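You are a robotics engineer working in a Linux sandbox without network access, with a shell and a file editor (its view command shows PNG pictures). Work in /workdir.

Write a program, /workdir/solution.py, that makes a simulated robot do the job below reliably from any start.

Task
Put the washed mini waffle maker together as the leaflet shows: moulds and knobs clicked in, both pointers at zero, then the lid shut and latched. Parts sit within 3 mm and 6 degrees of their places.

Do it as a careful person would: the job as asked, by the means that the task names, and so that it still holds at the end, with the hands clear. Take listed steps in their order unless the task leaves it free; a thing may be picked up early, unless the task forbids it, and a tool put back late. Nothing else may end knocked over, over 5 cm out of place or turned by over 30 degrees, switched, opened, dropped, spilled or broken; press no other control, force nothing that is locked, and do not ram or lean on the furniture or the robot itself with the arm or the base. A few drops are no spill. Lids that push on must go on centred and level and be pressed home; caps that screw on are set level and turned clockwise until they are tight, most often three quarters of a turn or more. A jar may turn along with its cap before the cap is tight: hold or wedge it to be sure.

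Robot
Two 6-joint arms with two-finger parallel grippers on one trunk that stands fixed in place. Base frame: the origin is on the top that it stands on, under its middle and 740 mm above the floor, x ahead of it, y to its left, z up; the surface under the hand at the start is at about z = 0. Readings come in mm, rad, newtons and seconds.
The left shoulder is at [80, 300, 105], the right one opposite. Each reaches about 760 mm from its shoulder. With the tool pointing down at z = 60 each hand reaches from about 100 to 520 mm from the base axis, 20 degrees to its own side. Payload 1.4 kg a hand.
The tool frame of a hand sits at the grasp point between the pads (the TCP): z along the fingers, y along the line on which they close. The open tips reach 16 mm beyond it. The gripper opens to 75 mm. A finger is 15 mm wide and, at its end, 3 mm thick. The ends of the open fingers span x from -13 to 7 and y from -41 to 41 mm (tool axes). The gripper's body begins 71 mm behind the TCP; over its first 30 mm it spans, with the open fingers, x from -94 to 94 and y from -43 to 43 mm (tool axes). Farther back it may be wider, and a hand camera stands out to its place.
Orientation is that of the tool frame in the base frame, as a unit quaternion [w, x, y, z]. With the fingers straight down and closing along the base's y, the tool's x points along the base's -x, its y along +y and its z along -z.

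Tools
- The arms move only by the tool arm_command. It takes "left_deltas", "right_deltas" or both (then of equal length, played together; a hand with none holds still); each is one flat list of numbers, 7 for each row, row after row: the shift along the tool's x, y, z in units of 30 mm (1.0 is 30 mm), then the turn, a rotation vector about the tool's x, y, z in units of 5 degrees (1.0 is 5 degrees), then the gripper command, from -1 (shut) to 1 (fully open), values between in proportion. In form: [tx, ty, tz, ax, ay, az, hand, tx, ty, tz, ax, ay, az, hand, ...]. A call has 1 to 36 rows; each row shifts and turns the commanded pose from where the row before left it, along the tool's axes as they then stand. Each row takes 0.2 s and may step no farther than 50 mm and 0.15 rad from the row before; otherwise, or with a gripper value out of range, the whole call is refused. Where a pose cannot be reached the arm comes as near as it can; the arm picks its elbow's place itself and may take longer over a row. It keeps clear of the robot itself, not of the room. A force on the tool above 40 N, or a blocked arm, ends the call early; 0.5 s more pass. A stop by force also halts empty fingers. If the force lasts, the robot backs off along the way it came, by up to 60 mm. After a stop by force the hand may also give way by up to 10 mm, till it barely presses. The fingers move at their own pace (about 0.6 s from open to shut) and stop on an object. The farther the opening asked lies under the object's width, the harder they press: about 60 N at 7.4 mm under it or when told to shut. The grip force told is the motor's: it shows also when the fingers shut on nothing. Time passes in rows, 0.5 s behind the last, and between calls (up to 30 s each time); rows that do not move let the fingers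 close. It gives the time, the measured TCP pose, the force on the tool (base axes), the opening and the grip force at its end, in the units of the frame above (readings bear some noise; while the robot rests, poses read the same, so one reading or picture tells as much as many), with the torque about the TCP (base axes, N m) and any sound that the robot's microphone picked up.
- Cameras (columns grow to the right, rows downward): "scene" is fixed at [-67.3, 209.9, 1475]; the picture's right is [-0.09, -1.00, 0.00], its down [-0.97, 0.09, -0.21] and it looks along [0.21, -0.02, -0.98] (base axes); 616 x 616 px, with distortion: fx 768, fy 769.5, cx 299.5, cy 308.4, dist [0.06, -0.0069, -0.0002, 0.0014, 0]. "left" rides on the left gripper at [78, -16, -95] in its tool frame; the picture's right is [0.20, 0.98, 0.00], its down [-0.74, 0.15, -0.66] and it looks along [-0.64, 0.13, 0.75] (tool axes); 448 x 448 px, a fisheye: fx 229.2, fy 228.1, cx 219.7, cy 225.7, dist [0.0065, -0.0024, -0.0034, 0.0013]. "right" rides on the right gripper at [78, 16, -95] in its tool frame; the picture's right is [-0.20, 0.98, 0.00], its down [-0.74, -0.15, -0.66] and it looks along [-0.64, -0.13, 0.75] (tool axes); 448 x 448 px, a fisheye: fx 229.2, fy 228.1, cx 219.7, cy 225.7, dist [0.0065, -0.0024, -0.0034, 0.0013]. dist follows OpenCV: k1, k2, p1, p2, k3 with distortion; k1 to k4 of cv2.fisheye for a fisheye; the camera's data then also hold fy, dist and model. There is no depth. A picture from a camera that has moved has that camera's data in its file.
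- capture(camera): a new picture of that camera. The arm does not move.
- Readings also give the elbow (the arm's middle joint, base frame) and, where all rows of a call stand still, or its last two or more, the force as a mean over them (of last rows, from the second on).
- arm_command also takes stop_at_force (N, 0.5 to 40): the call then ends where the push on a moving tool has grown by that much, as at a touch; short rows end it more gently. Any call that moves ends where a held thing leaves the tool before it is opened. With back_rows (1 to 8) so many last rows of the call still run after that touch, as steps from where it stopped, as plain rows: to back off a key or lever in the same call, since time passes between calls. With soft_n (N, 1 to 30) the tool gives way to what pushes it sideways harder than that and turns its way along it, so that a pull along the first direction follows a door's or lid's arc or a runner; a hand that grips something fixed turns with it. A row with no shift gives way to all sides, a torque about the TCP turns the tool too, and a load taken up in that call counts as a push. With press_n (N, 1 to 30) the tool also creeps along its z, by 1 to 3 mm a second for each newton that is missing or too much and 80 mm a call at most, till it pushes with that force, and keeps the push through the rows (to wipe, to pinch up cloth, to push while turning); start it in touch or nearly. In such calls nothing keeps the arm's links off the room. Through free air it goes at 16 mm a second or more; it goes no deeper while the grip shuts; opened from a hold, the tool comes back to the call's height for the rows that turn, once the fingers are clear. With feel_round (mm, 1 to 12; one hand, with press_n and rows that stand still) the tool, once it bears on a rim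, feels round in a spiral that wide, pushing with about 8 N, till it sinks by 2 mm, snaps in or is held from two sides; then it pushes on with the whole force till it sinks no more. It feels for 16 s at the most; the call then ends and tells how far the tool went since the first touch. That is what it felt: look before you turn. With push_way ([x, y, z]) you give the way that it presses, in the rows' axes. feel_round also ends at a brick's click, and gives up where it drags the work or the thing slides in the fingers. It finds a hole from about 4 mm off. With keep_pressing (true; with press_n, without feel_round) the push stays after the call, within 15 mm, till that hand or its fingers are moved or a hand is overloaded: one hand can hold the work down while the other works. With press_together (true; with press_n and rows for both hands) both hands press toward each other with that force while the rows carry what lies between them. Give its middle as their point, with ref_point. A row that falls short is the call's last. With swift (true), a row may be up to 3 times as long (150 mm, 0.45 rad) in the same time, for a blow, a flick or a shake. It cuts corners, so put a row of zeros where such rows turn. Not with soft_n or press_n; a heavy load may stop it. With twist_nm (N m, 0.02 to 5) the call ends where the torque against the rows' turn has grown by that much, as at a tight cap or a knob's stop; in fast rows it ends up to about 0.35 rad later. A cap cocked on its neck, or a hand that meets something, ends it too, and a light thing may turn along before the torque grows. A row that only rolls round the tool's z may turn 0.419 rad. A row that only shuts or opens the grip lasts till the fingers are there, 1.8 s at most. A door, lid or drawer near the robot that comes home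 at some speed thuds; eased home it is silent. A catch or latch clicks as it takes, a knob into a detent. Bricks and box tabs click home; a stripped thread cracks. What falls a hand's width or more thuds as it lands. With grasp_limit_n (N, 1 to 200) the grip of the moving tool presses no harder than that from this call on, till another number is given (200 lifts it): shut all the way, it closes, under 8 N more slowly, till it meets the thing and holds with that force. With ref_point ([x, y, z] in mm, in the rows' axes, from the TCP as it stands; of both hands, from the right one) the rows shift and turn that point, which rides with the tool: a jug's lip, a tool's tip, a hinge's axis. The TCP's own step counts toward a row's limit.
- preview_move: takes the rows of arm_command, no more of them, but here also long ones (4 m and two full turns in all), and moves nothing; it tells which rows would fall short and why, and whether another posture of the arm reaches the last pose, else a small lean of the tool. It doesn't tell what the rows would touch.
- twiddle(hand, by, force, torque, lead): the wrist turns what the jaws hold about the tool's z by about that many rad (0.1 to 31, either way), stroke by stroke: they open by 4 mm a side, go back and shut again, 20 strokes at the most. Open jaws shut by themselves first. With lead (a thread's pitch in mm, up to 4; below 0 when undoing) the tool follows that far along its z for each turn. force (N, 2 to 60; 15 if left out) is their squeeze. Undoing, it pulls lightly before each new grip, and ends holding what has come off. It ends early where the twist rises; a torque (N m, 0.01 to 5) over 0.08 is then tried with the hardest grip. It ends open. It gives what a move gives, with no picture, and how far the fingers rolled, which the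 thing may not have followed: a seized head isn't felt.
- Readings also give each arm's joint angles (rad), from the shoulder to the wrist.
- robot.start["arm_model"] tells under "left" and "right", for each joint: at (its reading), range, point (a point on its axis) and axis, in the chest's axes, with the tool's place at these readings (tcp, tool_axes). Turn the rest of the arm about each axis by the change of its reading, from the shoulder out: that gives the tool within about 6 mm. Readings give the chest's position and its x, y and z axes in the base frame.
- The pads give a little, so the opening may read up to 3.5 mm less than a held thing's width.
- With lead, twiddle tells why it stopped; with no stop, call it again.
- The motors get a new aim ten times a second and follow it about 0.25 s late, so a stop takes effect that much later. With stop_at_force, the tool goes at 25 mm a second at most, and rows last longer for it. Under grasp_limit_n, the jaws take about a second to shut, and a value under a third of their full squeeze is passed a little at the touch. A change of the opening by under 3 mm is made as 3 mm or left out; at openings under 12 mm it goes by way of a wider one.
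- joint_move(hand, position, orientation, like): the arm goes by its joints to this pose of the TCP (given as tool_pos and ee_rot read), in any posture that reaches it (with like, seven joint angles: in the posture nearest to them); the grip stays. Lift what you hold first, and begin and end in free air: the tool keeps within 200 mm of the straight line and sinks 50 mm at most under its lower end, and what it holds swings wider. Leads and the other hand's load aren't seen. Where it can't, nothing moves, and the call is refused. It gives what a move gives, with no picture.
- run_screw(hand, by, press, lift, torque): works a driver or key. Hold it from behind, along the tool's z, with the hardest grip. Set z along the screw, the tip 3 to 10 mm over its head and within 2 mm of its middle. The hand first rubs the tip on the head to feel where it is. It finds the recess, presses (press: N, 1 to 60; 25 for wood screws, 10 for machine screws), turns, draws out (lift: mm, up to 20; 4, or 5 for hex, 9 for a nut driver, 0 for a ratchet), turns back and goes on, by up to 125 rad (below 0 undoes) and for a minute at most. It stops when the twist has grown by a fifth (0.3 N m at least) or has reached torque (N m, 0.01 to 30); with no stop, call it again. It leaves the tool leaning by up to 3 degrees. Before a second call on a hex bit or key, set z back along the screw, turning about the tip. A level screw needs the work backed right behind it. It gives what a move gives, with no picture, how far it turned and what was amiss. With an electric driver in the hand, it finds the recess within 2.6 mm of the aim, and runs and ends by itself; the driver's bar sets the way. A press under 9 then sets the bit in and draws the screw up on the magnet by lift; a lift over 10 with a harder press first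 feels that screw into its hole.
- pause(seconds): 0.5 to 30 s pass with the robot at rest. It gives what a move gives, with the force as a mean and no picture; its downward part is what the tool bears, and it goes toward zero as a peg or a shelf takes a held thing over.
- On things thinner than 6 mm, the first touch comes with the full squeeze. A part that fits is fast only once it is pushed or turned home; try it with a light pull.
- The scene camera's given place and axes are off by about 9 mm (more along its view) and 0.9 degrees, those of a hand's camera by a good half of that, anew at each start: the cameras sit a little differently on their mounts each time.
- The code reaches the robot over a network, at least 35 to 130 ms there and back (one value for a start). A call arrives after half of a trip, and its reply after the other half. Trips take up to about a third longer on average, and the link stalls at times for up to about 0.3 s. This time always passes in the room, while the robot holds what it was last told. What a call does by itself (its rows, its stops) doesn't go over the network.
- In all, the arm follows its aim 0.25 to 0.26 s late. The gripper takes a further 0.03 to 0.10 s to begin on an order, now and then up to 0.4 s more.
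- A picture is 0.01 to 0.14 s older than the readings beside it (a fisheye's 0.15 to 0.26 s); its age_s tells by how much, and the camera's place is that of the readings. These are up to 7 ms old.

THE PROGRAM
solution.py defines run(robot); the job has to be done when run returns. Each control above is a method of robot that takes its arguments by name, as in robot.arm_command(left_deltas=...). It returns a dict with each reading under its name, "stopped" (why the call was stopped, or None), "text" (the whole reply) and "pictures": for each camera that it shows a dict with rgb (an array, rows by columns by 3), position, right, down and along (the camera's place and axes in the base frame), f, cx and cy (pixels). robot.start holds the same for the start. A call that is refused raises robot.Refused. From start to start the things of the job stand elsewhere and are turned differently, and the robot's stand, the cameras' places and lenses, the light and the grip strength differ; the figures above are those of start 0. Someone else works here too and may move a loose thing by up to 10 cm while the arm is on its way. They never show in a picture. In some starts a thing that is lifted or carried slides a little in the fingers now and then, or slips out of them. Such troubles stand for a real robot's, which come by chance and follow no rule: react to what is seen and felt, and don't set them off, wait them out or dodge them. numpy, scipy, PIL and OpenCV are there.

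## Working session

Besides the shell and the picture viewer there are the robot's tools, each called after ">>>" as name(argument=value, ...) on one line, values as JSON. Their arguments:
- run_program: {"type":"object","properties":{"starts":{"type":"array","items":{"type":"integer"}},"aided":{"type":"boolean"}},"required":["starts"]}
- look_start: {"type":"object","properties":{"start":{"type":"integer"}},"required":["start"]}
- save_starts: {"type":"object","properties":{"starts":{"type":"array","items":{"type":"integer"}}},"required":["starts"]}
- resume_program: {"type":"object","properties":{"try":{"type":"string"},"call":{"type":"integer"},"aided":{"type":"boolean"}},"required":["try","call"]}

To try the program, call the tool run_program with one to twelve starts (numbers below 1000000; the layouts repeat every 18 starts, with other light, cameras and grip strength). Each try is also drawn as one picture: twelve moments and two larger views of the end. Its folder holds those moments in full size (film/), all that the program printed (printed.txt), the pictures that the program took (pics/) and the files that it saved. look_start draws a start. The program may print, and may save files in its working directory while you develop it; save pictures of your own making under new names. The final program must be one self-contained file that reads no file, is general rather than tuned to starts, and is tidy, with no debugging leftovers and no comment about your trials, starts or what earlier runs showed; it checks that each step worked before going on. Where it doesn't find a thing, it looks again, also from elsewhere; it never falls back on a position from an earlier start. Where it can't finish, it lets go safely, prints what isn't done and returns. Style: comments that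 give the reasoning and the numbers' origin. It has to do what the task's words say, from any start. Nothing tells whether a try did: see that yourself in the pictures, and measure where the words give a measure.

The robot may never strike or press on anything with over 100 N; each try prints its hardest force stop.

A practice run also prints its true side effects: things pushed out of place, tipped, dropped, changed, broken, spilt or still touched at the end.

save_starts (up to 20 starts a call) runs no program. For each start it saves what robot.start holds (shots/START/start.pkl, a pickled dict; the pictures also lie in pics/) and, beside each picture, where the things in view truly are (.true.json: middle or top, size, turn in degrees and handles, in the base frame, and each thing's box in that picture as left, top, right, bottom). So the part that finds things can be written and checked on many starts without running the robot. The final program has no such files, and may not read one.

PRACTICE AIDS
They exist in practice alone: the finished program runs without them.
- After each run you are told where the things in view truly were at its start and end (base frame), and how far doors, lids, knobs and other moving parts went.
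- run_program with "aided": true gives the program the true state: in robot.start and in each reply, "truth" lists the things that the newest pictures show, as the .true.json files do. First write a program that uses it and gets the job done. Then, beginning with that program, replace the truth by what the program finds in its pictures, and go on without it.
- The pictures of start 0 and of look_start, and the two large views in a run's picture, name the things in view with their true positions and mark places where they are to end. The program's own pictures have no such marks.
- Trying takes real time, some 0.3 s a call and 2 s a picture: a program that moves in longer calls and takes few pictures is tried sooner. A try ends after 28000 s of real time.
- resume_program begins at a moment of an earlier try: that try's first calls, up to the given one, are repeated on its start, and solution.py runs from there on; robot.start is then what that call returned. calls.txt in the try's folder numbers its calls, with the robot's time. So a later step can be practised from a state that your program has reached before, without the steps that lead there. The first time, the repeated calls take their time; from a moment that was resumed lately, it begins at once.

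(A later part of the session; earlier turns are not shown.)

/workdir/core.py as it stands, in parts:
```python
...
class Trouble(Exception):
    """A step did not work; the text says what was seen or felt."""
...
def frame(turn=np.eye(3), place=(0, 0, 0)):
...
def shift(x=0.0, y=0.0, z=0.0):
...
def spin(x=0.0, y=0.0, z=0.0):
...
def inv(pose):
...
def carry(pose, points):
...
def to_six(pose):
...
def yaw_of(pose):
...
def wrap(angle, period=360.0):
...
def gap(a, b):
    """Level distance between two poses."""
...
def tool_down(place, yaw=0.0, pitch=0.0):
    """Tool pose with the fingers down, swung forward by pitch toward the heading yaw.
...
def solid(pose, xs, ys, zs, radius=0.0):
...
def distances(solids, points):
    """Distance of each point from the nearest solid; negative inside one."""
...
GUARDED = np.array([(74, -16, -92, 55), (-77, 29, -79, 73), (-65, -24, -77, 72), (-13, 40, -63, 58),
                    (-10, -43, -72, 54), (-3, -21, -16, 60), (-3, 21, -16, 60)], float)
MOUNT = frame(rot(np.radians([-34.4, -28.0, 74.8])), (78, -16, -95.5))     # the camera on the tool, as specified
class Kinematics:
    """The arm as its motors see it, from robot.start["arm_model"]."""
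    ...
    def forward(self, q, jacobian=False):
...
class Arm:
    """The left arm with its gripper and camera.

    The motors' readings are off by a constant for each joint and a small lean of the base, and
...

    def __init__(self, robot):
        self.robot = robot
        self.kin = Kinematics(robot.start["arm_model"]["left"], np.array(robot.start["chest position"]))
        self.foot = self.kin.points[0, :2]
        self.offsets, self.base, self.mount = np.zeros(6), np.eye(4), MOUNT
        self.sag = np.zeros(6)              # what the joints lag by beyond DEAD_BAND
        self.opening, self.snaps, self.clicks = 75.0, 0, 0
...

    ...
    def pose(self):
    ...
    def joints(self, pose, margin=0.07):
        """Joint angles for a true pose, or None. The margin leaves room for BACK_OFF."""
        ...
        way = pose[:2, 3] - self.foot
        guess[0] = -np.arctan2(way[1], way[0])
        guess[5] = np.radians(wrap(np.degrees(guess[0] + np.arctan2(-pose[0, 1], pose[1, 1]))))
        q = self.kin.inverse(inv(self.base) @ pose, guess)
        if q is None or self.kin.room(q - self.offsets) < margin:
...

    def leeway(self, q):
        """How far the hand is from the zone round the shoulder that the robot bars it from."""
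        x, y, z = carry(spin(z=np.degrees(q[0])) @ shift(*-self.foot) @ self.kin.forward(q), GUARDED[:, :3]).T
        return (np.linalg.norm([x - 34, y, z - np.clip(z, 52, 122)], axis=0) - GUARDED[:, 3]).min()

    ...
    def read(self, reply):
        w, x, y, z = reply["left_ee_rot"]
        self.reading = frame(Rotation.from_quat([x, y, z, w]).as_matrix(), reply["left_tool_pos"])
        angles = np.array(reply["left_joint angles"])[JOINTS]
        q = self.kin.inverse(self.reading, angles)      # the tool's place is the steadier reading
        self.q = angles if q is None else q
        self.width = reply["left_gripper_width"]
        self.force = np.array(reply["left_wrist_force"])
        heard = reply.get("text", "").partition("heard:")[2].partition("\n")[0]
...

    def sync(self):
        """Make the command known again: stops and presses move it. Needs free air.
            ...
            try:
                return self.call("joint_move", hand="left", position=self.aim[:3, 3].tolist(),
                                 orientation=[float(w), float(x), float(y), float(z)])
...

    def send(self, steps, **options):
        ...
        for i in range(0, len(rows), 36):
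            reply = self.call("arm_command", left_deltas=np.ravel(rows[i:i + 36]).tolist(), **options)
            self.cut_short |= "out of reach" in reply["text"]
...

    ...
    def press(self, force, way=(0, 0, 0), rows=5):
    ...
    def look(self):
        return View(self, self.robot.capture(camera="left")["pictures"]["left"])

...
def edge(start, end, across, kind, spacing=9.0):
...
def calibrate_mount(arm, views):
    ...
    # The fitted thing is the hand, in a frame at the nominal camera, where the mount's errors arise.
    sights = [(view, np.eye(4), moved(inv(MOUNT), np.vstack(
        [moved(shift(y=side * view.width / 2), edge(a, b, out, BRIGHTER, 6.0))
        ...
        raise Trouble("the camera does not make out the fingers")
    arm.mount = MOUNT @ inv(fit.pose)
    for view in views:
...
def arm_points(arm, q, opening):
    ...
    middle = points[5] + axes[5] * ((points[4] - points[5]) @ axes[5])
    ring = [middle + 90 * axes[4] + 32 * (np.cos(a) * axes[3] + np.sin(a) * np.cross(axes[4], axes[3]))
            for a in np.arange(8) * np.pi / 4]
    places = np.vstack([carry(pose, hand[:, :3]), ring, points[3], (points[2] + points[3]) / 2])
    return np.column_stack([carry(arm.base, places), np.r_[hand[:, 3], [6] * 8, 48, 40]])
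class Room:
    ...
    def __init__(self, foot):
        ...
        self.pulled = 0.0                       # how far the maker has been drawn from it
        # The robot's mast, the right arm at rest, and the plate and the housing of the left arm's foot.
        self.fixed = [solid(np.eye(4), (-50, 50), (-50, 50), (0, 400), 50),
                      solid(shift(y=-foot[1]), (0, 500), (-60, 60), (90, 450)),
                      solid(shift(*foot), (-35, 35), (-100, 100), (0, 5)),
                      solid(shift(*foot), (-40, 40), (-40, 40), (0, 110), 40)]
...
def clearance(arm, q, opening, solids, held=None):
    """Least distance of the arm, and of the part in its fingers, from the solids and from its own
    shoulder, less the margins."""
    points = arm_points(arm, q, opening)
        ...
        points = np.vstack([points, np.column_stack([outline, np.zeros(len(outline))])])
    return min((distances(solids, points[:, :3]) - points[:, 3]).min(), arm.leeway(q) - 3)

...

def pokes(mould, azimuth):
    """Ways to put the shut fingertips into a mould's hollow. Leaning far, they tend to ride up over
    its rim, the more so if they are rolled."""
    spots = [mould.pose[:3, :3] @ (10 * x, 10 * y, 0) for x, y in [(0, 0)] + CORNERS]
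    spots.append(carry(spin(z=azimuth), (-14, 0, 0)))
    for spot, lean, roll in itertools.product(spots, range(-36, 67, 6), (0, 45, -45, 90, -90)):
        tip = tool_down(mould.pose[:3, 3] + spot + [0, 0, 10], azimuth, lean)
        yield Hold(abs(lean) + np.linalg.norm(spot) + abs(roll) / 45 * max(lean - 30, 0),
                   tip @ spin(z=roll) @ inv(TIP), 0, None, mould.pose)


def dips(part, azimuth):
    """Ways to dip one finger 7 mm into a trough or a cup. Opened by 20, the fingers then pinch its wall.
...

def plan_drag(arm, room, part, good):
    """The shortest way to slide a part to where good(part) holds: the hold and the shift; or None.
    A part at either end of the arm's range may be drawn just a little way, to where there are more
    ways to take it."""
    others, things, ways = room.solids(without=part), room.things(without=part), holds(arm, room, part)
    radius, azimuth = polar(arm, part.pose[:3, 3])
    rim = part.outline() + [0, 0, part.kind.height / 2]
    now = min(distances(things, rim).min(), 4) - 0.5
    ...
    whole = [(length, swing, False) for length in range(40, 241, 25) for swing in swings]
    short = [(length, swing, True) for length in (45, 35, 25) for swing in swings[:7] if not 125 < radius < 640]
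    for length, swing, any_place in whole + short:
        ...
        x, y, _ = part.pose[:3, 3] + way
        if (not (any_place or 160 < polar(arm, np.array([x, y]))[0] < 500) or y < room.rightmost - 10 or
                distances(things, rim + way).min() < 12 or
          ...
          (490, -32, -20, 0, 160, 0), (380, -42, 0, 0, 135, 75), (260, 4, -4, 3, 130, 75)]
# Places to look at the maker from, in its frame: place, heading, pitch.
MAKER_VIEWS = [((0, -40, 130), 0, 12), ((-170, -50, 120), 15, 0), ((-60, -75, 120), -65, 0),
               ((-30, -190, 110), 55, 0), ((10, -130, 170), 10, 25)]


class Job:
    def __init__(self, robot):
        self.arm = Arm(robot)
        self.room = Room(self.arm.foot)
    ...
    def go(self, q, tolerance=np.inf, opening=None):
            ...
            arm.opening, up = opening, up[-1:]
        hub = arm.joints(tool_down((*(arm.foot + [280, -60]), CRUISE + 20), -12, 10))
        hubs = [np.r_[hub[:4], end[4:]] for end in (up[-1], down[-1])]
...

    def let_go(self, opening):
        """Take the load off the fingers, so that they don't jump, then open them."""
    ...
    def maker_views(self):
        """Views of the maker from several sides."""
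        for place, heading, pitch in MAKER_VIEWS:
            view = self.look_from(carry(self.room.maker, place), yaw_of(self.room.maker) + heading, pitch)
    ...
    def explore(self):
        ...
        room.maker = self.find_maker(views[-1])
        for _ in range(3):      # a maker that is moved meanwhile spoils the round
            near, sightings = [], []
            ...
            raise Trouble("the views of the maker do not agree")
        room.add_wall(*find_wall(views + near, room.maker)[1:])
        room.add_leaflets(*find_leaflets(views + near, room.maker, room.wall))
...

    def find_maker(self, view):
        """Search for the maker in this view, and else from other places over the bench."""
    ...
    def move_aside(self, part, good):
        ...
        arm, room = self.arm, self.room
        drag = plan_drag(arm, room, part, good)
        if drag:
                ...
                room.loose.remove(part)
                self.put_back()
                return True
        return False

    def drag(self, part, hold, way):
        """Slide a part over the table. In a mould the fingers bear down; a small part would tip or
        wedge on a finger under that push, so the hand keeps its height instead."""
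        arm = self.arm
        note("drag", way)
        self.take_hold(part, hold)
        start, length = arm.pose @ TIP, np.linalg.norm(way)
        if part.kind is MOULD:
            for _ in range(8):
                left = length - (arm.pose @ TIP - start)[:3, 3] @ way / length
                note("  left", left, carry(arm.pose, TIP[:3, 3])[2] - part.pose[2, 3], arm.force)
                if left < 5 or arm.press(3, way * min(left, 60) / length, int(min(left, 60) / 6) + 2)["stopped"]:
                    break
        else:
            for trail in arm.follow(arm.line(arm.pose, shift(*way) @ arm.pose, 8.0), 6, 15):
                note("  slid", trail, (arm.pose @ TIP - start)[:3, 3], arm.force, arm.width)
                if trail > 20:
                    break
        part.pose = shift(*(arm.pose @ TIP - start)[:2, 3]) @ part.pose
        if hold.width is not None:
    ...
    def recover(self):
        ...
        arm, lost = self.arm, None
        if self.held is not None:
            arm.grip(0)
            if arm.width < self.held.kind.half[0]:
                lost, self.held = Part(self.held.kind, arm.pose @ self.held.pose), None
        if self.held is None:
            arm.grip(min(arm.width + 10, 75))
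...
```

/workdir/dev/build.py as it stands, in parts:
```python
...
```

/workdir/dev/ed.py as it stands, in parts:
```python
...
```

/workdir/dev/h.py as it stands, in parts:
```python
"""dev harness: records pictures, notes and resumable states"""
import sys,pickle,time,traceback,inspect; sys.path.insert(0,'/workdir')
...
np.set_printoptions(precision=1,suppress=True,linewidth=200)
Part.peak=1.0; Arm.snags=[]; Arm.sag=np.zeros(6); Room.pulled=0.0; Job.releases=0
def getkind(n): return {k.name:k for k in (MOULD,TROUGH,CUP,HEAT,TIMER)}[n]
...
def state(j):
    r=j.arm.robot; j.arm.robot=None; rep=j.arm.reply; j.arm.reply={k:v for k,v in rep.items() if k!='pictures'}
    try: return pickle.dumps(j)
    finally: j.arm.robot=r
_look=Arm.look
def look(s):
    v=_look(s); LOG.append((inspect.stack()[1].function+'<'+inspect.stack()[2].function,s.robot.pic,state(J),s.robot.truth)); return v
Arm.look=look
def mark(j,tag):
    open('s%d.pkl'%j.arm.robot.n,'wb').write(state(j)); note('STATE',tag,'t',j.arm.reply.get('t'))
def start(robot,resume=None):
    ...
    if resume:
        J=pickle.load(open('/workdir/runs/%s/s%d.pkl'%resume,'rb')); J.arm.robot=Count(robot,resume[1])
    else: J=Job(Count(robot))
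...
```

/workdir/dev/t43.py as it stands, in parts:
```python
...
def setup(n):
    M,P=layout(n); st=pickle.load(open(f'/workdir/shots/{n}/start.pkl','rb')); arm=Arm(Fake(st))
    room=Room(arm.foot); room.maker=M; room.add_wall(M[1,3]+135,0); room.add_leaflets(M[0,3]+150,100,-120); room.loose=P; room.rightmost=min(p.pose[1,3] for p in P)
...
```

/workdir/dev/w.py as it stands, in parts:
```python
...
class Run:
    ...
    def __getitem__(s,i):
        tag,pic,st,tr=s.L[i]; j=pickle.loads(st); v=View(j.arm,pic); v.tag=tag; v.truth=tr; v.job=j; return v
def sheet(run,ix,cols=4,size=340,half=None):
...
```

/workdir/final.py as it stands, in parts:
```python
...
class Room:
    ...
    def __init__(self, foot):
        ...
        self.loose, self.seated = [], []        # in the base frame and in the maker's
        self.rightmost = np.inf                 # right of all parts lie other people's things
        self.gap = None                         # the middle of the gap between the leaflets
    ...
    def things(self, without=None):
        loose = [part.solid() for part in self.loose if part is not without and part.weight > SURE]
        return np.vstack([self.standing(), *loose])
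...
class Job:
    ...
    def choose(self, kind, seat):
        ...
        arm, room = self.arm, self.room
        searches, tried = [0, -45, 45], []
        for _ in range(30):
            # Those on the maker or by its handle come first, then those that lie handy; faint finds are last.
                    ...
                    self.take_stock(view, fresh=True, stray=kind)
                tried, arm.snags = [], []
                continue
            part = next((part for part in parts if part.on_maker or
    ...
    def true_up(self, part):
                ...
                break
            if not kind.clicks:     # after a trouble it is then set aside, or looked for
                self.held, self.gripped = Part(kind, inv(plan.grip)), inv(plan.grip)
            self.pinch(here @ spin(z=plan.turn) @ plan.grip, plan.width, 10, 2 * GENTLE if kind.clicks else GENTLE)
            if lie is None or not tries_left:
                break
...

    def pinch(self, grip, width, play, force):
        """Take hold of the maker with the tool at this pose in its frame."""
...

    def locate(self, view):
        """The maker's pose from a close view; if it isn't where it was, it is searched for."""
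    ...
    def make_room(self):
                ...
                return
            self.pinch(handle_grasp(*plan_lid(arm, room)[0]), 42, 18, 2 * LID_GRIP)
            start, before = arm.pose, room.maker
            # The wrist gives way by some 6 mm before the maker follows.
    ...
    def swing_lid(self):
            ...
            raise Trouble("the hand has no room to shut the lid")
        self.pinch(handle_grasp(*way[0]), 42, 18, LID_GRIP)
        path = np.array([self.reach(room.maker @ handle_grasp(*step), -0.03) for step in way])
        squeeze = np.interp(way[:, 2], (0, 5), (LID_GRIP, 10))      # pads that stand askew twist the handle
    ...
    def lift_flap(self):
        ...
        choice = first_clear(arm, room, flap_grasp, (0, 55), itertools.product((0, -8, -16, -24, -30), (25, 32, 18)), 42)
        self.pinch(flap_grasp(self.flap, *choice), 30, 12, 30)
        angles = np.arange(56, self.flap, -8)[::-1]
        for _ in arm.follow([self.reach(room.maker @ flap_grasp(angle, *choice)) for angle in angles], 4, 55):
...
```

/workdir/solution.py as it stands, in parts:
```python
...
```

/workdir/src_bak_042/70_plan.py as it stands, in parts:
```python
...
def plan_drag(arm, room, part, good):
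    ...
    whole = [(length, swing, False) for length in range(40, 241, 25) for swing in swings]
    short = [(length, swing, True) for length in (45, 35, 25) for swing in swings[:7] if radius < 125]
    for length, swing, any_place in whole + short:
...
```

```bash
cd /workdir; cat > dev/e16.py <<'E'
from ed import *
sub('20_arm',
'''    """The left arm with its gripper and camera.
''','''    """An arm with its gripper and camera. Sizes are given for the left one; the right is its mirror image.
''',
'''    def __init__(self, robot):
        self.robot = robot
        self.kin = Kinematics(robot.start["arm_model"]["left"], np.array(robot.start["chest position"]))
        self.foot = self.kin.points[0, :2]
        self.offsets, self.base, self.mount = np.zeros(6), np.eye(4), MOUNT
''','''    def __init__(self, robot, side):
        self.robot, self.side, self.sign = robot, side, 1 if side == "left" else -1
        self.kin = Kinematics(robot.start["arm_model"][side], np.array(robot.start["chest position"]))
        self.foot = self.kin.points[0, :2]
        self.mirror = np.diag([1, self.sign, 1, 1])
        self.offsets, self.base, self.mount = np.zeros(6), np.eye(4), self.mirror @ MOUNT @ np.diag([self.sign, 1, 1, 1])
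        self.neighbour = solid(shift(y=-self.foot[1]), (0, 500), (-60, 60), (90, 450))      # the other arm, parked
''',
'''        guess[0] = -np.arctan2(way[1], way[0])
        guess[5] = np.radians(wrap(np.degrees(guess[0] + np.arctan2(-pose[0, 1], pose[1, 1]))))
''','''        guess[0] = -self.sign * np.arctan2(way[1], way[0])
        guess[5] = np.radians(wrap(np.degrees(guess[0] + self.sign * np.arctan2(-pose[0, 1], pose[1, 1]))))
''',
'''        x, y, z = carry(spin(z=np.degrees(q[0])) @ shift(*-self.foot) @ self.kin.forward(q), GUARDED[:, :3]).T
''','''        hand = spin(z=self.sign * np.degrees(q[0])) @ shift(*-self.foot) @ self.kin.forward(q) @ self.mirror
        x, y, z = carry(hand, GUARDED[:, :3]).T
''',
'reply["left_ee_rot"]','reply[self.side + "_ee_rot"]',
'reply["left_tool_pos"]','reply[self.side + "_tool_pos"]',
'reply["left_joint angles"]','reply[self.side + "_joint angles"]',
'reply["left_gripper_width"]','reply[self.side + "_gripper_width"]',
'reply["left_wrist_force"]','reply[self.side + "_wrist_force"]',
'hand="left"','hand=self.side',
'left_deltas=np.ravel(rows[i:i + 36]).tolist(), **options)','**{self.side + "_deltas": np.ravel(rows[i:i + 36]).tolist()}, **options)',
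'capture(camera="left")["pictures"]["left"]','capture(camera=self.side)["pictures"][self.side]')
sub('30_vision','moved(inv(MOUNT), np.vstack(','moved(inv(arm.mount) @ arm.mirror, np.vstack(',
'arm.mount = MOUNT @ inv(fit.pose)','arm.mount = arm.mount @ inv(fit.pose)')
sub('60_room','carry(pose, hand[:, :3])','carry(pose @ arm.mirror, hand[:, :3])',
'middle + 90 * axes[4] + 32','middle + 90 * arm.sign * axes[4] + 32',
'''        # The robot's mast, the right arm at rest, and the plate and the housing of the left arm's foot.
''','''        # The robot's mast, and the plate and the housing of the left arm's foot.
''',
'''                      solid(shift(y=-foot[1]), (0, 500), (-60, 60), (90, 450)),
''','',
'''from the solids and from its own
    shoulder, less the margins."""''','''from the solids, from the other arm
    and from its own shoulder, less the margins."""''',
'(distances(solids, points[:, :3]) - points[:, 3])','(distances(np.vstack([solids, arm.neighbour]), points[:, :3]) - points[:, 3])')
between('70_plan','def pokes(','def dips(','''def pokes(mould, azimuth):
    """Ways to put the shut fingertips into a mould's hollow. Leaning by more than 36 degrees they would
    ride up over its rim; a leaning corner of theirs tends to do so sooner."""
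    spots = [mould.pose[:3, :3] @ (10 * x, 10 * y, 0) for x, y in [(0, 0)] + CORNERS]
    spots.append(carry(spin(z=azimuth), (-14, 0, 0)))
    for spot, lean, roll in itertools.product(spots, range(-36, 37, 6), (0, 45, -45, 90, -90)):
        tip = tool_down(mould.pose[:3, 3] + spot + [0, 0, 10], azimuth, lean)
        yield Hold(abs(lean) + np.linalg.norm(spot) + (abs(roll) == 45) * max(lean - 24, 0),
                   tip @ spin(z=roll) @ inv(TIP), 0, None, mould.pose)


''')
sub('70_plan','''def plan_drag(arm, room, part, good):
    """The shortest way to slide a part to where good(part) holds: the hold and the shift; or None.
    A part at either end of the arm's range may be drawn just a little way, to where there are more
    ways to take it."""''','''def plan_drag(arm, room, part, good, taker):
    """The shortest way to slide a part to where good(part) holds, in easy reach of the arm that is to
    take it: the hold and the shift; or None. A part close to that arm's foot may be drawn just a little
    way, to where there are more ways to take it."""''',
'''    radius, azimuth = polar(arm, part.pose[:3, 3])
    rim =''','''    radius, azimuth = polar(taker, part.pose[:3, 3])
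    rim =''',
'if not 125 < radius < 640]','if radius < 125]',
'160 < polar(arm, np.array([x, y]))[0] < 500','160 < polar(taker, np.array([x, y]))[0] < 500')
sub('80_job','''# Places to look at the maker from, in its frame: place, heading, pitch.
MAKER_VIEWS = [((0, -40, 130), 0, 12), ((-170, -50, 120), 15, 0), ((-60, -75, 120), -65, 0),
               ((-30, -190, 110), 55, 0), ((10, -130, 170), 10, 25)]
''','''# Places for each arm to look at the maker from, in its frame: place, heading, pitch.
MAKER_VIEWS = {"left": [((0, -40, 130), 0, 12), ((-170, -50, 120), 15, 0), ((-60, -75, 120), -65, 0),
                        ((-30, -190, 110), 55, 0), ((10, -130, 170), 10, 25)],
               "right": []}
''',
'self.arm = Arm(robot)','self.arm, self.parked = Arm(robot, "left"), Arm(robot, "right")',
'arm.foot + [280, -60]), CRUISE + 20), -12, 10))','arm.foot + [280, -60 * arm.sign]), CRUISE + 20), -12 * arm.sign, 10))',
'in MAKER_VIEWS:','in MAKER_VIEWS[self.arm.side]:',
'''    def let_go(self''','''    def change_arms(self):
        """Park the arm where it began, and go on with the other one."""
        self.go(self.arm.kin.rest, opening=75)
        self.arm, self.parked = self.parked, self.arm
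        self.arm.sync()

    def let_go(self''',
'drag = plan_drag(arm, room, part, good)','drag = plan_drag(arm, room, part, good, arm)',
'''                self.put_back()
                return True
        return False
''','''                self.put_back()
                return True
        return self.fetch(part, good)

    def fetch(self, part, good):
        """Let the right arm slide a part over to the left one; returns whether there was a way."""
        left, right, room = self.arm, self.parked, self.room
        if plan_drag(right, room, part, good, left) is None:
            return False
        self.locate(next(self.maker_views()))       # the maker is what ties the two arms' frames together
        self.change_arms()
        if not right.calibrated:
            views = [self.look_from((*right.foot + [300, 40 * i], 140), 5 * i, 0, opening)
                     for i, opening in enumerate((75, 50, 0, 25, 50, 75))]
            calibrate_mount(right, [view for view in views if view])
            self.calibrate()
        part = self.inspect(part)
        drag = part and plan_drag(right, room, part, good, left)
        if drag:
            self.drag(part, *drag)
        self.change_arms()
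        return bool(drag)
''',
'''            for _ in range(8):
                left = length - (arm.pose @ TIP - start)[:3, 3] @ way / length
                note("  left", left, carry(arm.pose, TIP[:3, 3])[2] - part.pose[2, 3], arm.force)
                if left < 5 or arm.press(3, way * min(left, 60) / length, int(min(left, 60) / 6) + 2)["stopped"]:
                    break
''','''            for _ in range(8):
                tip = arm.pose @ TIP
                left = length - (tip - start)[:3, 3] @ way / length
                note("  left", left, carry(arm.pose, TIP[:3, 3])[2] - part.pose[2, 3], arm.force)
                if left < 5 or arm.press(3, way * min(left, 60) / length, int(min(left, 60) / 6) + 2)["stopped"]:
                    break
                if (tip - arm.pose @ TIP)[2, 3] > 8:        # off the mould: it was left behind on this stretch
                    start = start + arm.pose @ TIP - tip
                    break
''',
'''        if self.held is not None:
            self.put_back()
        if lost''','''        if self.held is not None:
            self.put_back()
        if arm.side == "right":
            self.change_arms()
        if lost''')
between('80_job','''        for _ in range(3):      # a maker that is moved meanwhile''','''        room.add_wall(''','''        near = self.calibrate()
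''')
sub('80_job','''    def find_maker(self, view):''','''    def calibrate(self):
        """Calibrate the arm by views of the maker, which are returned. The left arm's view of where the
        maker stands counts; the right arm's frame is moved to agree with it."""
        arm, room = self.arm, self.room
        for _ in range(3):      # a maker that is moved meanwhile spoils the round
            views, sightings = [], []
            for view in self.maker_views():
                fit = Fit(lambda pose: [maker_sight(view, pose, room.seated)], room.maker, (20, 20, 20, 5, 5, 5),
                          (10, 6, 4, 3, 2, 2))
                if fit.share < 0.7:
                    fit = search_maker(view, room.seated)
                note("  view", fit.share, fit.count, to_six(inv(room.maker) @ fit.pose) * [1, 1, 1, 57, 57, 57])
                if fit.share > 0.6:
                    views.append(view)
                    sightings.append((view.q, inv(fit.pose) @ view.camera))
                    maker, error = calibrate_arm(arm, sightings)
                    if arm.side == "left":
                        room.maker = maker
                    arm.base = room.maker @ inv(maker) @ arm.base
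            note("calibrated", len(sightings), error if sightings else 0, arm.offsets * 1000, to_six(arm.base))
            # The two arms' frames differ by up to 30 mm; more means that the maker has been moved.
            if len(sightings) > 2 and error < 2 and gap(maker, room.maker) < 45:
                arm.calibrated = True
                return views
        raise Trouble("the views of the maker do not agree")

    def find_maker(self, view):''')
sub('20_arm','''        self.sag = np.zeros(6)  ''','''        self.calibrated = False
        self.sag = np.zeros(6)  ''')
E
cd dev && python e16.py && cd .. && python - <<'E'
s=open('dev/h.py').read()
s=s.replace("Job.releases=0","Job.releases=0; Arm.side='left'; Arm.sign=1; Arm.mirror=np.eye(4); Arm.neighbour=solid(shift(y=-300),(0,500),(-60,60),(90,450))")
s=s.replace('''    r=j.arm.robot; j.arm.robot=None; rep=j.arm.reply; j.arm.reply={k:v for k,v in rep.items() if k!='pictures'}
    try: return pickle.dumps(j)
    finally: j.arm.robot=r''','''    r=j.arm.robot
    for a in (j.arm,j.parked): a.robot=None; a.reply={k:v for k,v in a.reply.items() if k!='pictures'}
    try: return pickle.dumps(j)
    finally: j.arm.robot=j.parked.robot=r
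def upgrade(j):
    if not hasattr(j,'parked'):
        class R: start=pickle.load(open('/workdir/shots/17/start.pkl','rb'))
        j.parked=Arm(R,'right'); j.parked.robot=None; del j.room.fixed[1]
    return j''')
s=s.replace("J=pickle.load(open('/workdir/runs/%s/s%d.pkl'%resume,'rb')); J.arm.robot=Count(robot,resume[1])","J=upgrade(pickle.load(open('/workdir/runs/%s/s%d.pkl'%resume,'rb'))); J.arm.robot=J.parked.robot=Count(robot,resume[1])")
open('dev/h.py','w').write(s)
s=open('dev/w.py').read()
s=s.replace("j=pickle.loads(st);","j=h.upgrade(pickle.loads(st));")
open('dev/w.py','w').write(s)
E
python dev/build.py
cat > dev/t121.py <<'E'
from w import *
np.set_printoptions(precision=1,suppress=True,linewidth=200)
# mount calibration on the start pictures, left against right
for n in range(0,18,3):
    class R: start=pickle.load(open(f'/workdir/shots/{n}/start.pkl','rb'))
    out=[]
    for side in('left','right'):
        a=Arm(R,side); v=View(a,R.start['pictures'][side]); m=a.mount
        e=to_six(inv(v.camera)@frame(np.array([R.start['pictures'][side][k] for k in('right','down','along')]).T,R.start['pictures'][side]['position']))
        sights=[(v,np.eye(4),moved(inv(a.mount)@a.mirror,np.vstack([moved(shift(y=s*v.width/2),edge(p,b,o,BRIGHTER,6.0)) for s,p,b,o,l in FINGER_EDGES])))]
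        f=Fit(lambda pose:sights,np.eye(4),(6,6,6,.5,.5,.5),(25,15,8,4,3,2),faint=.15)
        out+=[side,e*[1,1,1,57,57,57],round(f.share,2),to_six(f.pose)*[1,1,1,57,57,57]]
    print(*out)
    P=[arm_points(Arm(R,s),Arm(R,s).q,75) for s in('left','right')]
print(np.abs(P[0][:,:3]-P[1][:,:3]*[1,-1,1]).max(0),[Arm(R,s).leeway(Arm(R,s).q) for s in('left','right')])
E
python dev/t121.py
```

```text
left [-0.3 -0.1 -0.3 -0.   0.  -0.1] 0.65 [ 2.5  1.6  6.5  0.1 -0.4 -0.6] right [-1.  -0.4  0.2  0.1  0.   0.1] 0.98 [ 2.9 -0.9 -1.  -0.2  0.  -0.2]
left [ 0.2  0.  -0.1  0.1  0.  -0.1] 0.63 [ 1.1 -3.8  4.   0.   0.1  0.2] right [ 0.8 -0.9 -0.1  0.  -0.1  0.1] 1.0 [ 1.7  5.2  4.2  0.1 -0.2 -0.4]
left [-0.9  0.3  0.2 -0.   0.1 -0.1] 0.61 [-4.2 -4.1 -5.9  0.1 -0.1  0.1] right [-0.4  0.2  5.9 -0.   0.   0.2] 0.98 [-2.6 -0.4 11.8  0.1  0.1 -0.1]
left [-1.2  0.4 -0.1  0.1  0.1 -0.1] 0.82 [1.9 2.1 2.9 0.2 0.1 0.2] right [-0.1 -0.   1.   0.  -0.1  0.1] 1.0 [ 3.2  3.2 -3.3 -0.  -0.1  0.1]
left [ 0.8  0.2  0.1 -0.   0.  -0.2] 0.29 [-2.3  3.4 -5.7 -0.1  0.   0.1] right [ 1.4 -0.6  0.4  0.  -0.   0.1] 0.98 [-3.4  0.1 -7.4  0.1 -0.  -0.2]
left [-0.2  0.5  0.8  0.1 -0.  -0.2] 0.84 [ 2.2  0.  -0.3  0.  -0.1  0. ] right [ 0.8 -1.6  1.   0.1 -0.1  0. ] 0.98 [ 6.  -6.8  7.5 -0.2  0.2 -0.2]
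[ 4.4 65.5 70.2] [np.float64(190.92650243551805), np.float64(196.5936323869538)]
```

```bash
cd /workdir; cat > dev/t122.py <<'E'
from w import *
np.set_printoptions(precision=0,suppress=True,linewidth=200)
S=[]
for name,i in(('045_start125',47),('045_start127',45),('045_start136',44)):
    R=Run(name); v=R[i]; j=v.job; print(name,j.room.maker[:2,3],yaw_of(j.room.maker),len(j.room.seated),j.room.gap,j.room.rightmost); S.append((j,R.L[i][1]))
res=[]
for x,y,z,hd,p in itertools.product((-140,-70,0),(-310,-260,-210),(115,160),(-10,25,60,95),(10,25)):
    cs=[]
    for j,pic in S:
        a,room=j.parked,j.room; c=0
        for extra in range(0,30,3):
            q=a.joints(tool_down(carry(room.maker,(x,y,z)),yaw_of(room.maker)+hd,p+extra))
            if q is not None and clearance(a,q,75,room.solids())>8:
                a.q=q; v=View(a,pic); v.centre=np.array([447-v.centre[0],v.centre[1]]); m=maker_sight(v,room.maker,room.seated)[2]; c=len(m)+extra/100; break
        cs.append(round(c,2))
    res.append((min(cs),(x,y,z,hd,p),cs))
for r in sorted(res,reverse=True)[:30]: print(r[1:])
E
python dev/t122.py
```

```text
045_start125 [421. 417.] 4.801147732103334 6 [570. -69.] -119.47365026071294
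045_start127 [406. 402.] 7.933844992950011 6 [550. -61.] -84.00698847814382
045_start136 [397. 422.] 2.1112892000765076 6 [552. -43.] -101.02354196596524
((-70, -260, 160, 25, 25), [690.15, 689.09, 689.27])
((-70, -310, 160, 25, 10), [680.21, 665.18, 665.18])
((-70, -310, 160, 25, 25), [680.06, 665.03, 665.03])
((-70, -260, 115, 25, 25), [665.15, 617.03, 647.27])
((-140, -260, 160, 60, 10), [631.18, 614.15, 656.24])
((-140, -260, 160, 60, 25), [631.03, 614.0, 656.09])
((0, -260, 160, 60, 25), [611.21, 611.21, 616.18])
((-140, -310, 160, 25, 25), [595.0, 595.0, 595.0])
((-140, -260, 160, 25, 25), [651.09, 587.0, 666.21])
((-70, -260, 160, 95, 25), [601.21, 601.18, 583.15])
((0, -310, 160, 25, 25), [579.15, 582.12, 582.12])
((-70, -260, 160, 60, 10), [611.27, 574.24, 610.27])
((-70, -260, 160, 60, 25), [611.12, 574.09, 610.12])
((-70, -310, 115, 25, 25), [566.0, 566.0, 566.0])
((-140, -310, 160, 60, 25), [553.0, 553.0, 553.0])
((-140, -310, 160, 25, 10), [574.12, 547.09, 574.12])
((-140, -310, 160, 60, 10), [544.09, 544.09, 544.09])
((-140, -260, 115, 60, 25), [540.0, 540.0, 564.09])
((-70, -310, 115, 25, 10), [555.12, 555.12, 539.09])
((-140, -310, 115, 25, 25), [530.0, 530.0, 530.0])
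((-140, -260, 115, 60, 10), [540.15, 521.09, 564.24])
((-140, -310, 115, 60, 25), [521.0, 521.0, 521.0])
((-140, -310, 115, 60, 10), [518.03, 518.0, 518.03])
((0, -310, 115, 25, 10), [518.24, 505.21, 505.21])
((0, -310, 115, 25, 25), [518.09, 505.06, 505.06])
((-70, -310, 160, 95, 10), [530.27, 525.24, 504.18])
((-70, -310, 160, 95, 25), [530.12, 525.09, 504.03])
((0, -260, 115, 60, 25), [501.15, 501.15, 501.15])
((-140, -260, 115, 25, 25), [598.09, 498.0, 666.21])
((0, -310, 160, 60, 25), [555.15, 555.15, 480.09])
```

```bash
cd /workdir; cat > dev/e17.py <<'E'
from ed import *
sub('80_job','''               "right": []}''','''               "right": [((-140, -310, 160), 60, 10), ((-70, -310, 115), 25, 10), ((-70, -300, 160), 95, 25),
                         ((0, -310, 115), 25, 25), ((-90, -270, 140), 0, 25)]}''',
'''            if not kind.clicks:     # after a trouble it is then set aside, or looked for
                self.held, self.gripped = Part(kind, inv(plan.grip)), inv(plan.grip)
            self.pinch(here @ spin(z=plan.turn) @ plan.grip, plan.width, 10, 2 * GENTLE if kind.clicks else GENTLE)
''','''            self.straddle(here @ spin(z=plan.turn) @ plan.grip, plan.width + 10)
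            if not kind.clicks:     # after a trouble it is then set aside, or looked for
                self.held, self.gripped = Part(kind, inv(plan.grip)), inv(plan.grip)
            self.pinch(plan.width, 2 * GENTLE if kind.clicks else GENTLE)
''',
'''        searches, tried = [0, -45, 45], []
''','''        searches, tried, room.heeded = [0, -45, 45], [], SURE
''',
'''                tried, arm.snags = [], []
''','''                tried, arm.snags, room.heeded = [], [], 3 * SURE     # a false find may be what bars the way
''')
sub('60_room','part.weight > SURE]','part.weight > self.heeded]',
'''        self.rightmost = np.inf ''','''        self.heeded = SURE                      # the least weight of the loose parts that the arm avoids
        self.rightmost = np.inf ''')
between('85_lid','    def pinch(','    def locate(','''    def straddle(self, grip, opening):
        """Bring the open fingers down to this pose of the tool in the maker's frame."""
        arm, room = self.arm, self.room
        self.go(arm.above(self.reach(room.maker @ grip), 35), 3, opening)
        for _ in range(3):
            before = room.maker
            q = self.reach(self.locate(arm.look()) @ grip)
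            if gap(before @ grip, room.maker @ grip) < 10:
                break
            self.go(arm.above(q, 35), 3)
        arm.settle(arm.above(q, 25), 1)
        if arm.descend(q)["stopped"]:
            raise Trouble("the fingers met something at the maker")
        note("straddle", to_six(inv(room.maker @ grip) @ arm.pose) * [1, 1, 1, 57, 57, 57])

    def pinch(self, width, force):
        """Shut the fingers on a piece of the maker that is so wide."""
        arm, play = self.arm, self.arm.opening - width
        arm.grip(0, 6, grasp_limit_n=force)
        note("pinch", arm.width)
        if not -4 < arm.width - width < play / 2:       # pads that stand askew read wider
            raise Trouble("the fingers closed to %.1f mm on the maker, not to %d" % (arm.width, width))

''')
sub('85_lid','''            self.pinch(handle_grasp(*plan_lid(arm, room)[0]), 42, 18, 2 * LID_GRIP)
''','''            self.straddle(handle_grasp(*plan_lid(arm, room)[0]), 60)
            self.pinch(42, 2 * LID_GRIP)
''','''        self.pinch(handle_grasp(*way[0]), 42, 18, LID_GRIP)
''','''        self.straddle(handle_grasp(*way[0]), 60)
        self.pinch(42, LID_GRIP)
''','''        self.pinch(flap_grasp(self.flap, *choice), 30, 12, 30)
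''','''        self.straddle(flap_grasp(self.flap, *choice), 42)
        self.pinch(30, 30)
''')
E
cd dev && python e17.py && cd .. && sed -i 's/Job.releases=0;/Job.releases=0; Room.heeded=SURE;/' dev/h.py && python dev/build.py && python dev/lint.py final.py; cat > dev/t123.py <<'E'
from w import *
import time
np.set_printoptions(precision=0,suppress=True,linewidth=200)
for name,i in(('045_start125',47),('045_start127',45),('045_start136',44)):
    R=Run(name); v=R[i]; j=v.job; room=j.room; L,Rr=j.arm,j.parked; seat=SEATS[7][1]
    print(name,[(p.kind.name[:4],*p.pose[:2,3].round(),round(p.weight,1)) for p in room.loose if p.pose[0,3]>420 and p.weight>.4])
    for heed in(SURE,3*SURE):
      room.heeded=heed
      for p in [p for p in room.loose if p.kind is MOULD and p.weight>SURE]:
        good=lambda there: plan_move(L,room,there,seat,p).grip is not None
        t=time.time(); out=[]
        for a in(L,Rr):
            d=plan_drag(a,room,p,good,L); out.append(d and (d[1],int(d[0].cost),int(np.degrees(np.arccos(-d[0].pose[2,2]))),round(a.joints(d[0].pose)[5],1)))
        print(' ',heed,p.pose[:2,3],out,round(time.time()-t))
    for i,o in enumerate((75,50,0,25,50,75)):
        q=Rr.joints(tool_down((*Rr.foot+[300,40*i],140),5*i,0)); print(q is not None and round(clearance(Rr,q,75,room.solids())),end=' ')
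    print(clearance(Rr,Rr.kin.rest,75,room.solids()),clearance(L,L.kin.rest,75,room.solids()))
E
python dev/t123.py
```

```text
undefined set() set() unused set() set() set()
045_start125 [('moul', np.float64(564.0), np.float64(-17.0), np.float64(1.9)), ('moul', np.float64(662.0), np.float64(-74.0), np.float64(0.4)), ('corn', np.float64(457.0), np.float64(90.0), np.float64(10.4))]
  0.55 [564. -17.] [(array([-110.,   34.,    0.]), 30, 24, np.float64(-1.4)), (array([-110.,   34.,    0.]), 28, 24, np.float64(-1.5))] 3
  1.6500000000000001 [564. -17.] [(array([-110.,   34.,    0.]), 30, 24, np.float64(-1.4)), (array([-110.,   34.,    0.]), 28, 24, np.float64(-1.5))] 3
124 124 124 124 False False 105.32063877487681 42.969234780838164
045_start127 [('moul', np.float64(596.0), np.float64(-113.0), np.float64(0.5)), ('corn', np.float64(485.0), np.float64(60.0), np.float64(12.5))]
124 124 124 124 False False 105.32063877487681 44.88904465984172
045_start136 [('corn', np.float64(470.0), np.float64(122.0), 1.0), ('moul', np.float64(593.0), np.float64(-115.0), np.float64(0.6)), ('corn', np.float64(505.0), np.float64(57.0), np.float64(10.9))]
  0.55 [ 593. -115.] [(array([-150.,  117.,    0.]), 78, 36, np.float64(-1.5)), (array([-150.,  117.,    0.]), 23, 18, np.float64(-1.5))] 4
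  1.6500000000000001 [ 593. -115.] [(array([-150.,  117.,    0.]), 78, 36, np.float64(-1.5)), (array([-150.,  117.,    0.]), 23, 18, np.float64(-1.5))] 3
124 124 124 124 False False 105.32063877487681 43.35571191364579
```

```bash
cd /workdir; cat > solution.py <<'E'
import sys; sys.path.insert(0,'/workdir/dev')
from x3 import *
def body(j):
    for kind,seat in j.empty_seats()[:2]: j.install(kind,seat)
def run(robot): session(robot,body,('045_start125',214))
E
```

```text
(no output)
```

>>> resume_program(try="045_start125", call=214)

```text
start 125: the program ran to its end; ended at 1774 s after 563 calls; force stops 1, the hardest at 40 N; side effects: none; picture: runs/046_start125/film.png
truly, at the start (base frame, mm): mini waffle maker middle [381.0, 409.0, 28.0], turned -85.0 degrees; drip trough middle [275.0, 254.0, 8.0], turned -87.0 degrees; drip trough middle [270.0, 133.0, 8.0], turned -96.0 degrees; corner cup middle [183.0, 214.0, 8.0], turned -122.0 degrees; corner cup middle [175.0, 96.0, 8.0], turned -98.0 degrees; corner cup middle [440.0, 93.0, 8.0], turned -122.0 degrees; corner cup middle [365.0, 115.0, 8.0], turned -100.0 degrees; mini mould middle [182.0, -14.0, 7.0], turned -79.0 degrees; mini mould middle [170.0, -112.0, 7.0], turned -68.0 degrees; mini mould middle [341.0, -16.0, 7.0], turned -102.0 degrees; mini mould middle [333.0, -96.0, 7.0], turned -90.0 degrees; mini mould middle [421.0, 15.0, 7.0], turned -93.0 degrees; mini mould middle [414.0, -95.0, 7.0], turned -83.0 degrees; mini mould middle [546.0, -13.0, 7.0], turned -85.0 degrees; mini mould middle [642.0, -68.0, 7.0], turned -112.0 degrees; heat knob middle [224.0, 55.0, 9.0], turned -111.0 degrees
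truly, at the end (base frame, mm): mini waffle maker middle [381.0, 409.0, 28.0], turned -85.0 degrees; drip trough middle [275.0, 254.0, 8.0], turned -87.0 degrees; drip trough middle [270.0, 133.0, 8.0], turned -96.0 degrees; corner cup middle [183.0, 214.0, 8.0], turned -122.0 degrees; corner cup middle [175.0, 96.0, 8.0], turned -98.0 degrees; corner cup middle [440.0, 93.0, 8.0], turned -122.0 degrees; corner cup middle [365.0, 115.0, 8.0], turned -100.0 degrees; mini mould middle [436.0, 457.0, 43.0], turned 5.0 degrees; mini mould middle [458.0, 204.0, 43.0], turned 5.0 degrees; mini mould middle [442.0, 388.0, 43.0], turned -85.0 degrees; mini mould middle [372.0, 382.0, 43.0], turned -85.0 degrees; mini mould middle [367.0, 451.0, 43.0], turned -85.0 degrees; mini mould middle [452.0, 274.0, 43.0], turned 5.0 degrees; mini mould middle [382.0, 268.0, 43.0], turned -85.0 degrees; mini mould middle [642.0, -68.0, 7.0], turned -112.0 degrees; heat knob middle [224.0, 55.0, 9.0], turned -111.0 degrees
Trying again: the views of the maker do not agree
Trying again: the views of the maker do not agree
Trying again: the views of the maker do not agree
Trying again: the views of the maker do not agree
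Trying again: the views of the maker do not agree
Trying again: the views of the maker do not agree
Trying again: the views of the maker do not agree
Trying again: the views of the maker do not agree
Trying again: the views of the maker do not agree
Trying again: the views of the maker do not agree
Traceback (most recent call last):
  File "/workdir/dev/h.py", line 56, in session
    try: body(j)
         ~~~~^^^
  File "solution.py", line 4, in body
    for kind,seat in j.empty_seats()[:2]: j.install(kind,seat)
                                          ~~~~~~~~~^^^^^^^^^^^
  File "/workdir/dev/h.py", line 60, in inst
    def inst(j,k,*s): _inst(j,k,*s); mark(j,k.name)
                      ~~~~~^^^^^^^^
  File "/workdir/core.py", line 2087, in install
    raise Trouble("a %s could not be put into its seat" % kind.name)
core.Trouble: a mould could not be put into its seat

real 1411 cpu 219 pics 236
```

```bash
cd /workdir; grep -n "view\|calibrated\|STOP" runs/046_start125/notes.txt | head -24 | cut -c1-170;  grep "STOP" runs/046_start125/notes.txt | cut -c1-170; cd dev; python - <<'E'
from w import *
R=Run('046_start125')
ix=[i for i in range(40) if R[i].arm.side=='right'][:11]; print(ix)
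sheet(R,ix,4,340)
E
```

```text
25:281 p14   view 0.23 158 [ 17.9 -43.4 -18.3  -3.5   1.5   0.5]
26:283 p15   view 0.26 166 [ 26.9 -30.2 -12.5  -0.4   0.6   0.9]
27:285 p16   view 0.26 171 [-12.4 -81.9  -1.1  -2.3   0.3  -4.2]
28:287 p17   view 0.24 173 [ 33.2 -43.9 -10.3   3.4   1.2   0.6]
29:289 p18   view 0.26 193 [ 99.9  -6.1 -16.1   0.8   1.   -7.4]
30:289 p18 calibrated 0 0 [0. 0. 0. 0. 0. 0.] [0. 0. 0. 0. 0. 0.]
31:291 p19   view 0.24 158 [ 40.1 -34.  -24.2  -1.5   1.3  -3.6]
32:293 p20   view 0.28 172 [ 16.  -39.3  -9.4  -1.1  -2.   -6.2]
33:295 p21   view 0.24 165 [-11.7 -98.    4.7  -0.9  -4.   -3.4]
34:297 p22   view 0.25 159 [  4.8 -25.7  -7.9   0.7   0.4  -5.9]
35:299 p23   view 0.20 149 [ 36.4 -86.7  10.4   1.5   0.7 -19.9]
36:299 p23 calibrated 0 0 [0. 0. 0. 0. 0. 0.] [0. 0. 0. 0. 0. 0.]
37:301 p24   view 0.23 158 [ 23.1 -33.7 -24.8  -1.6   2.3   2. ]
38:303 p25   view 0.25 150 [ 24.5 -23.6 -12.6   2.4  -2.    7.1]
39:305 p26   view 0.28 189 [-13.  -86.2   0.4  -2.4  -0.8  -3.4]
40:307 p27   view 0.30 232 [ -14.1 -171.7    9.5    1.6   -0.1   -3.5]
41:309 p28   view 0.24 175 [ 53.2 -31.   -7.   -2.7  -5.5 -13.4]
42:309 p28 calibrated 0 0 [0. 0. 0. 0. 0. 0.] [0. 0. 0. 0. 0. 0.]
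43:309 p28 TROUBLE the views of the maker do not agree
45:333 p37   view 0.25 173 [ 28.  -45.2 -19.6  -3.5  -2.   -6.8]
46:335 p38   view 0.29 166 [  9.2 -61.3  -1.7  -3.4  -1.7  -7.6]
47:337 p39   view 0.25 165 [-12.9 -94.6   3.7  -1.4  -3.3  -2.5]
48:339 p40   view 0.22 159 [ 26.4 -54.5  -7.9   1.7   0.7   1.2]
49:341 p41   view 0.19 145 [ 43.2 -78.1   8.4   3.3   0.4 -17.9]
[8, 9, 10, 11, 12, 13, 14, 15, 16, 17, 18]
```

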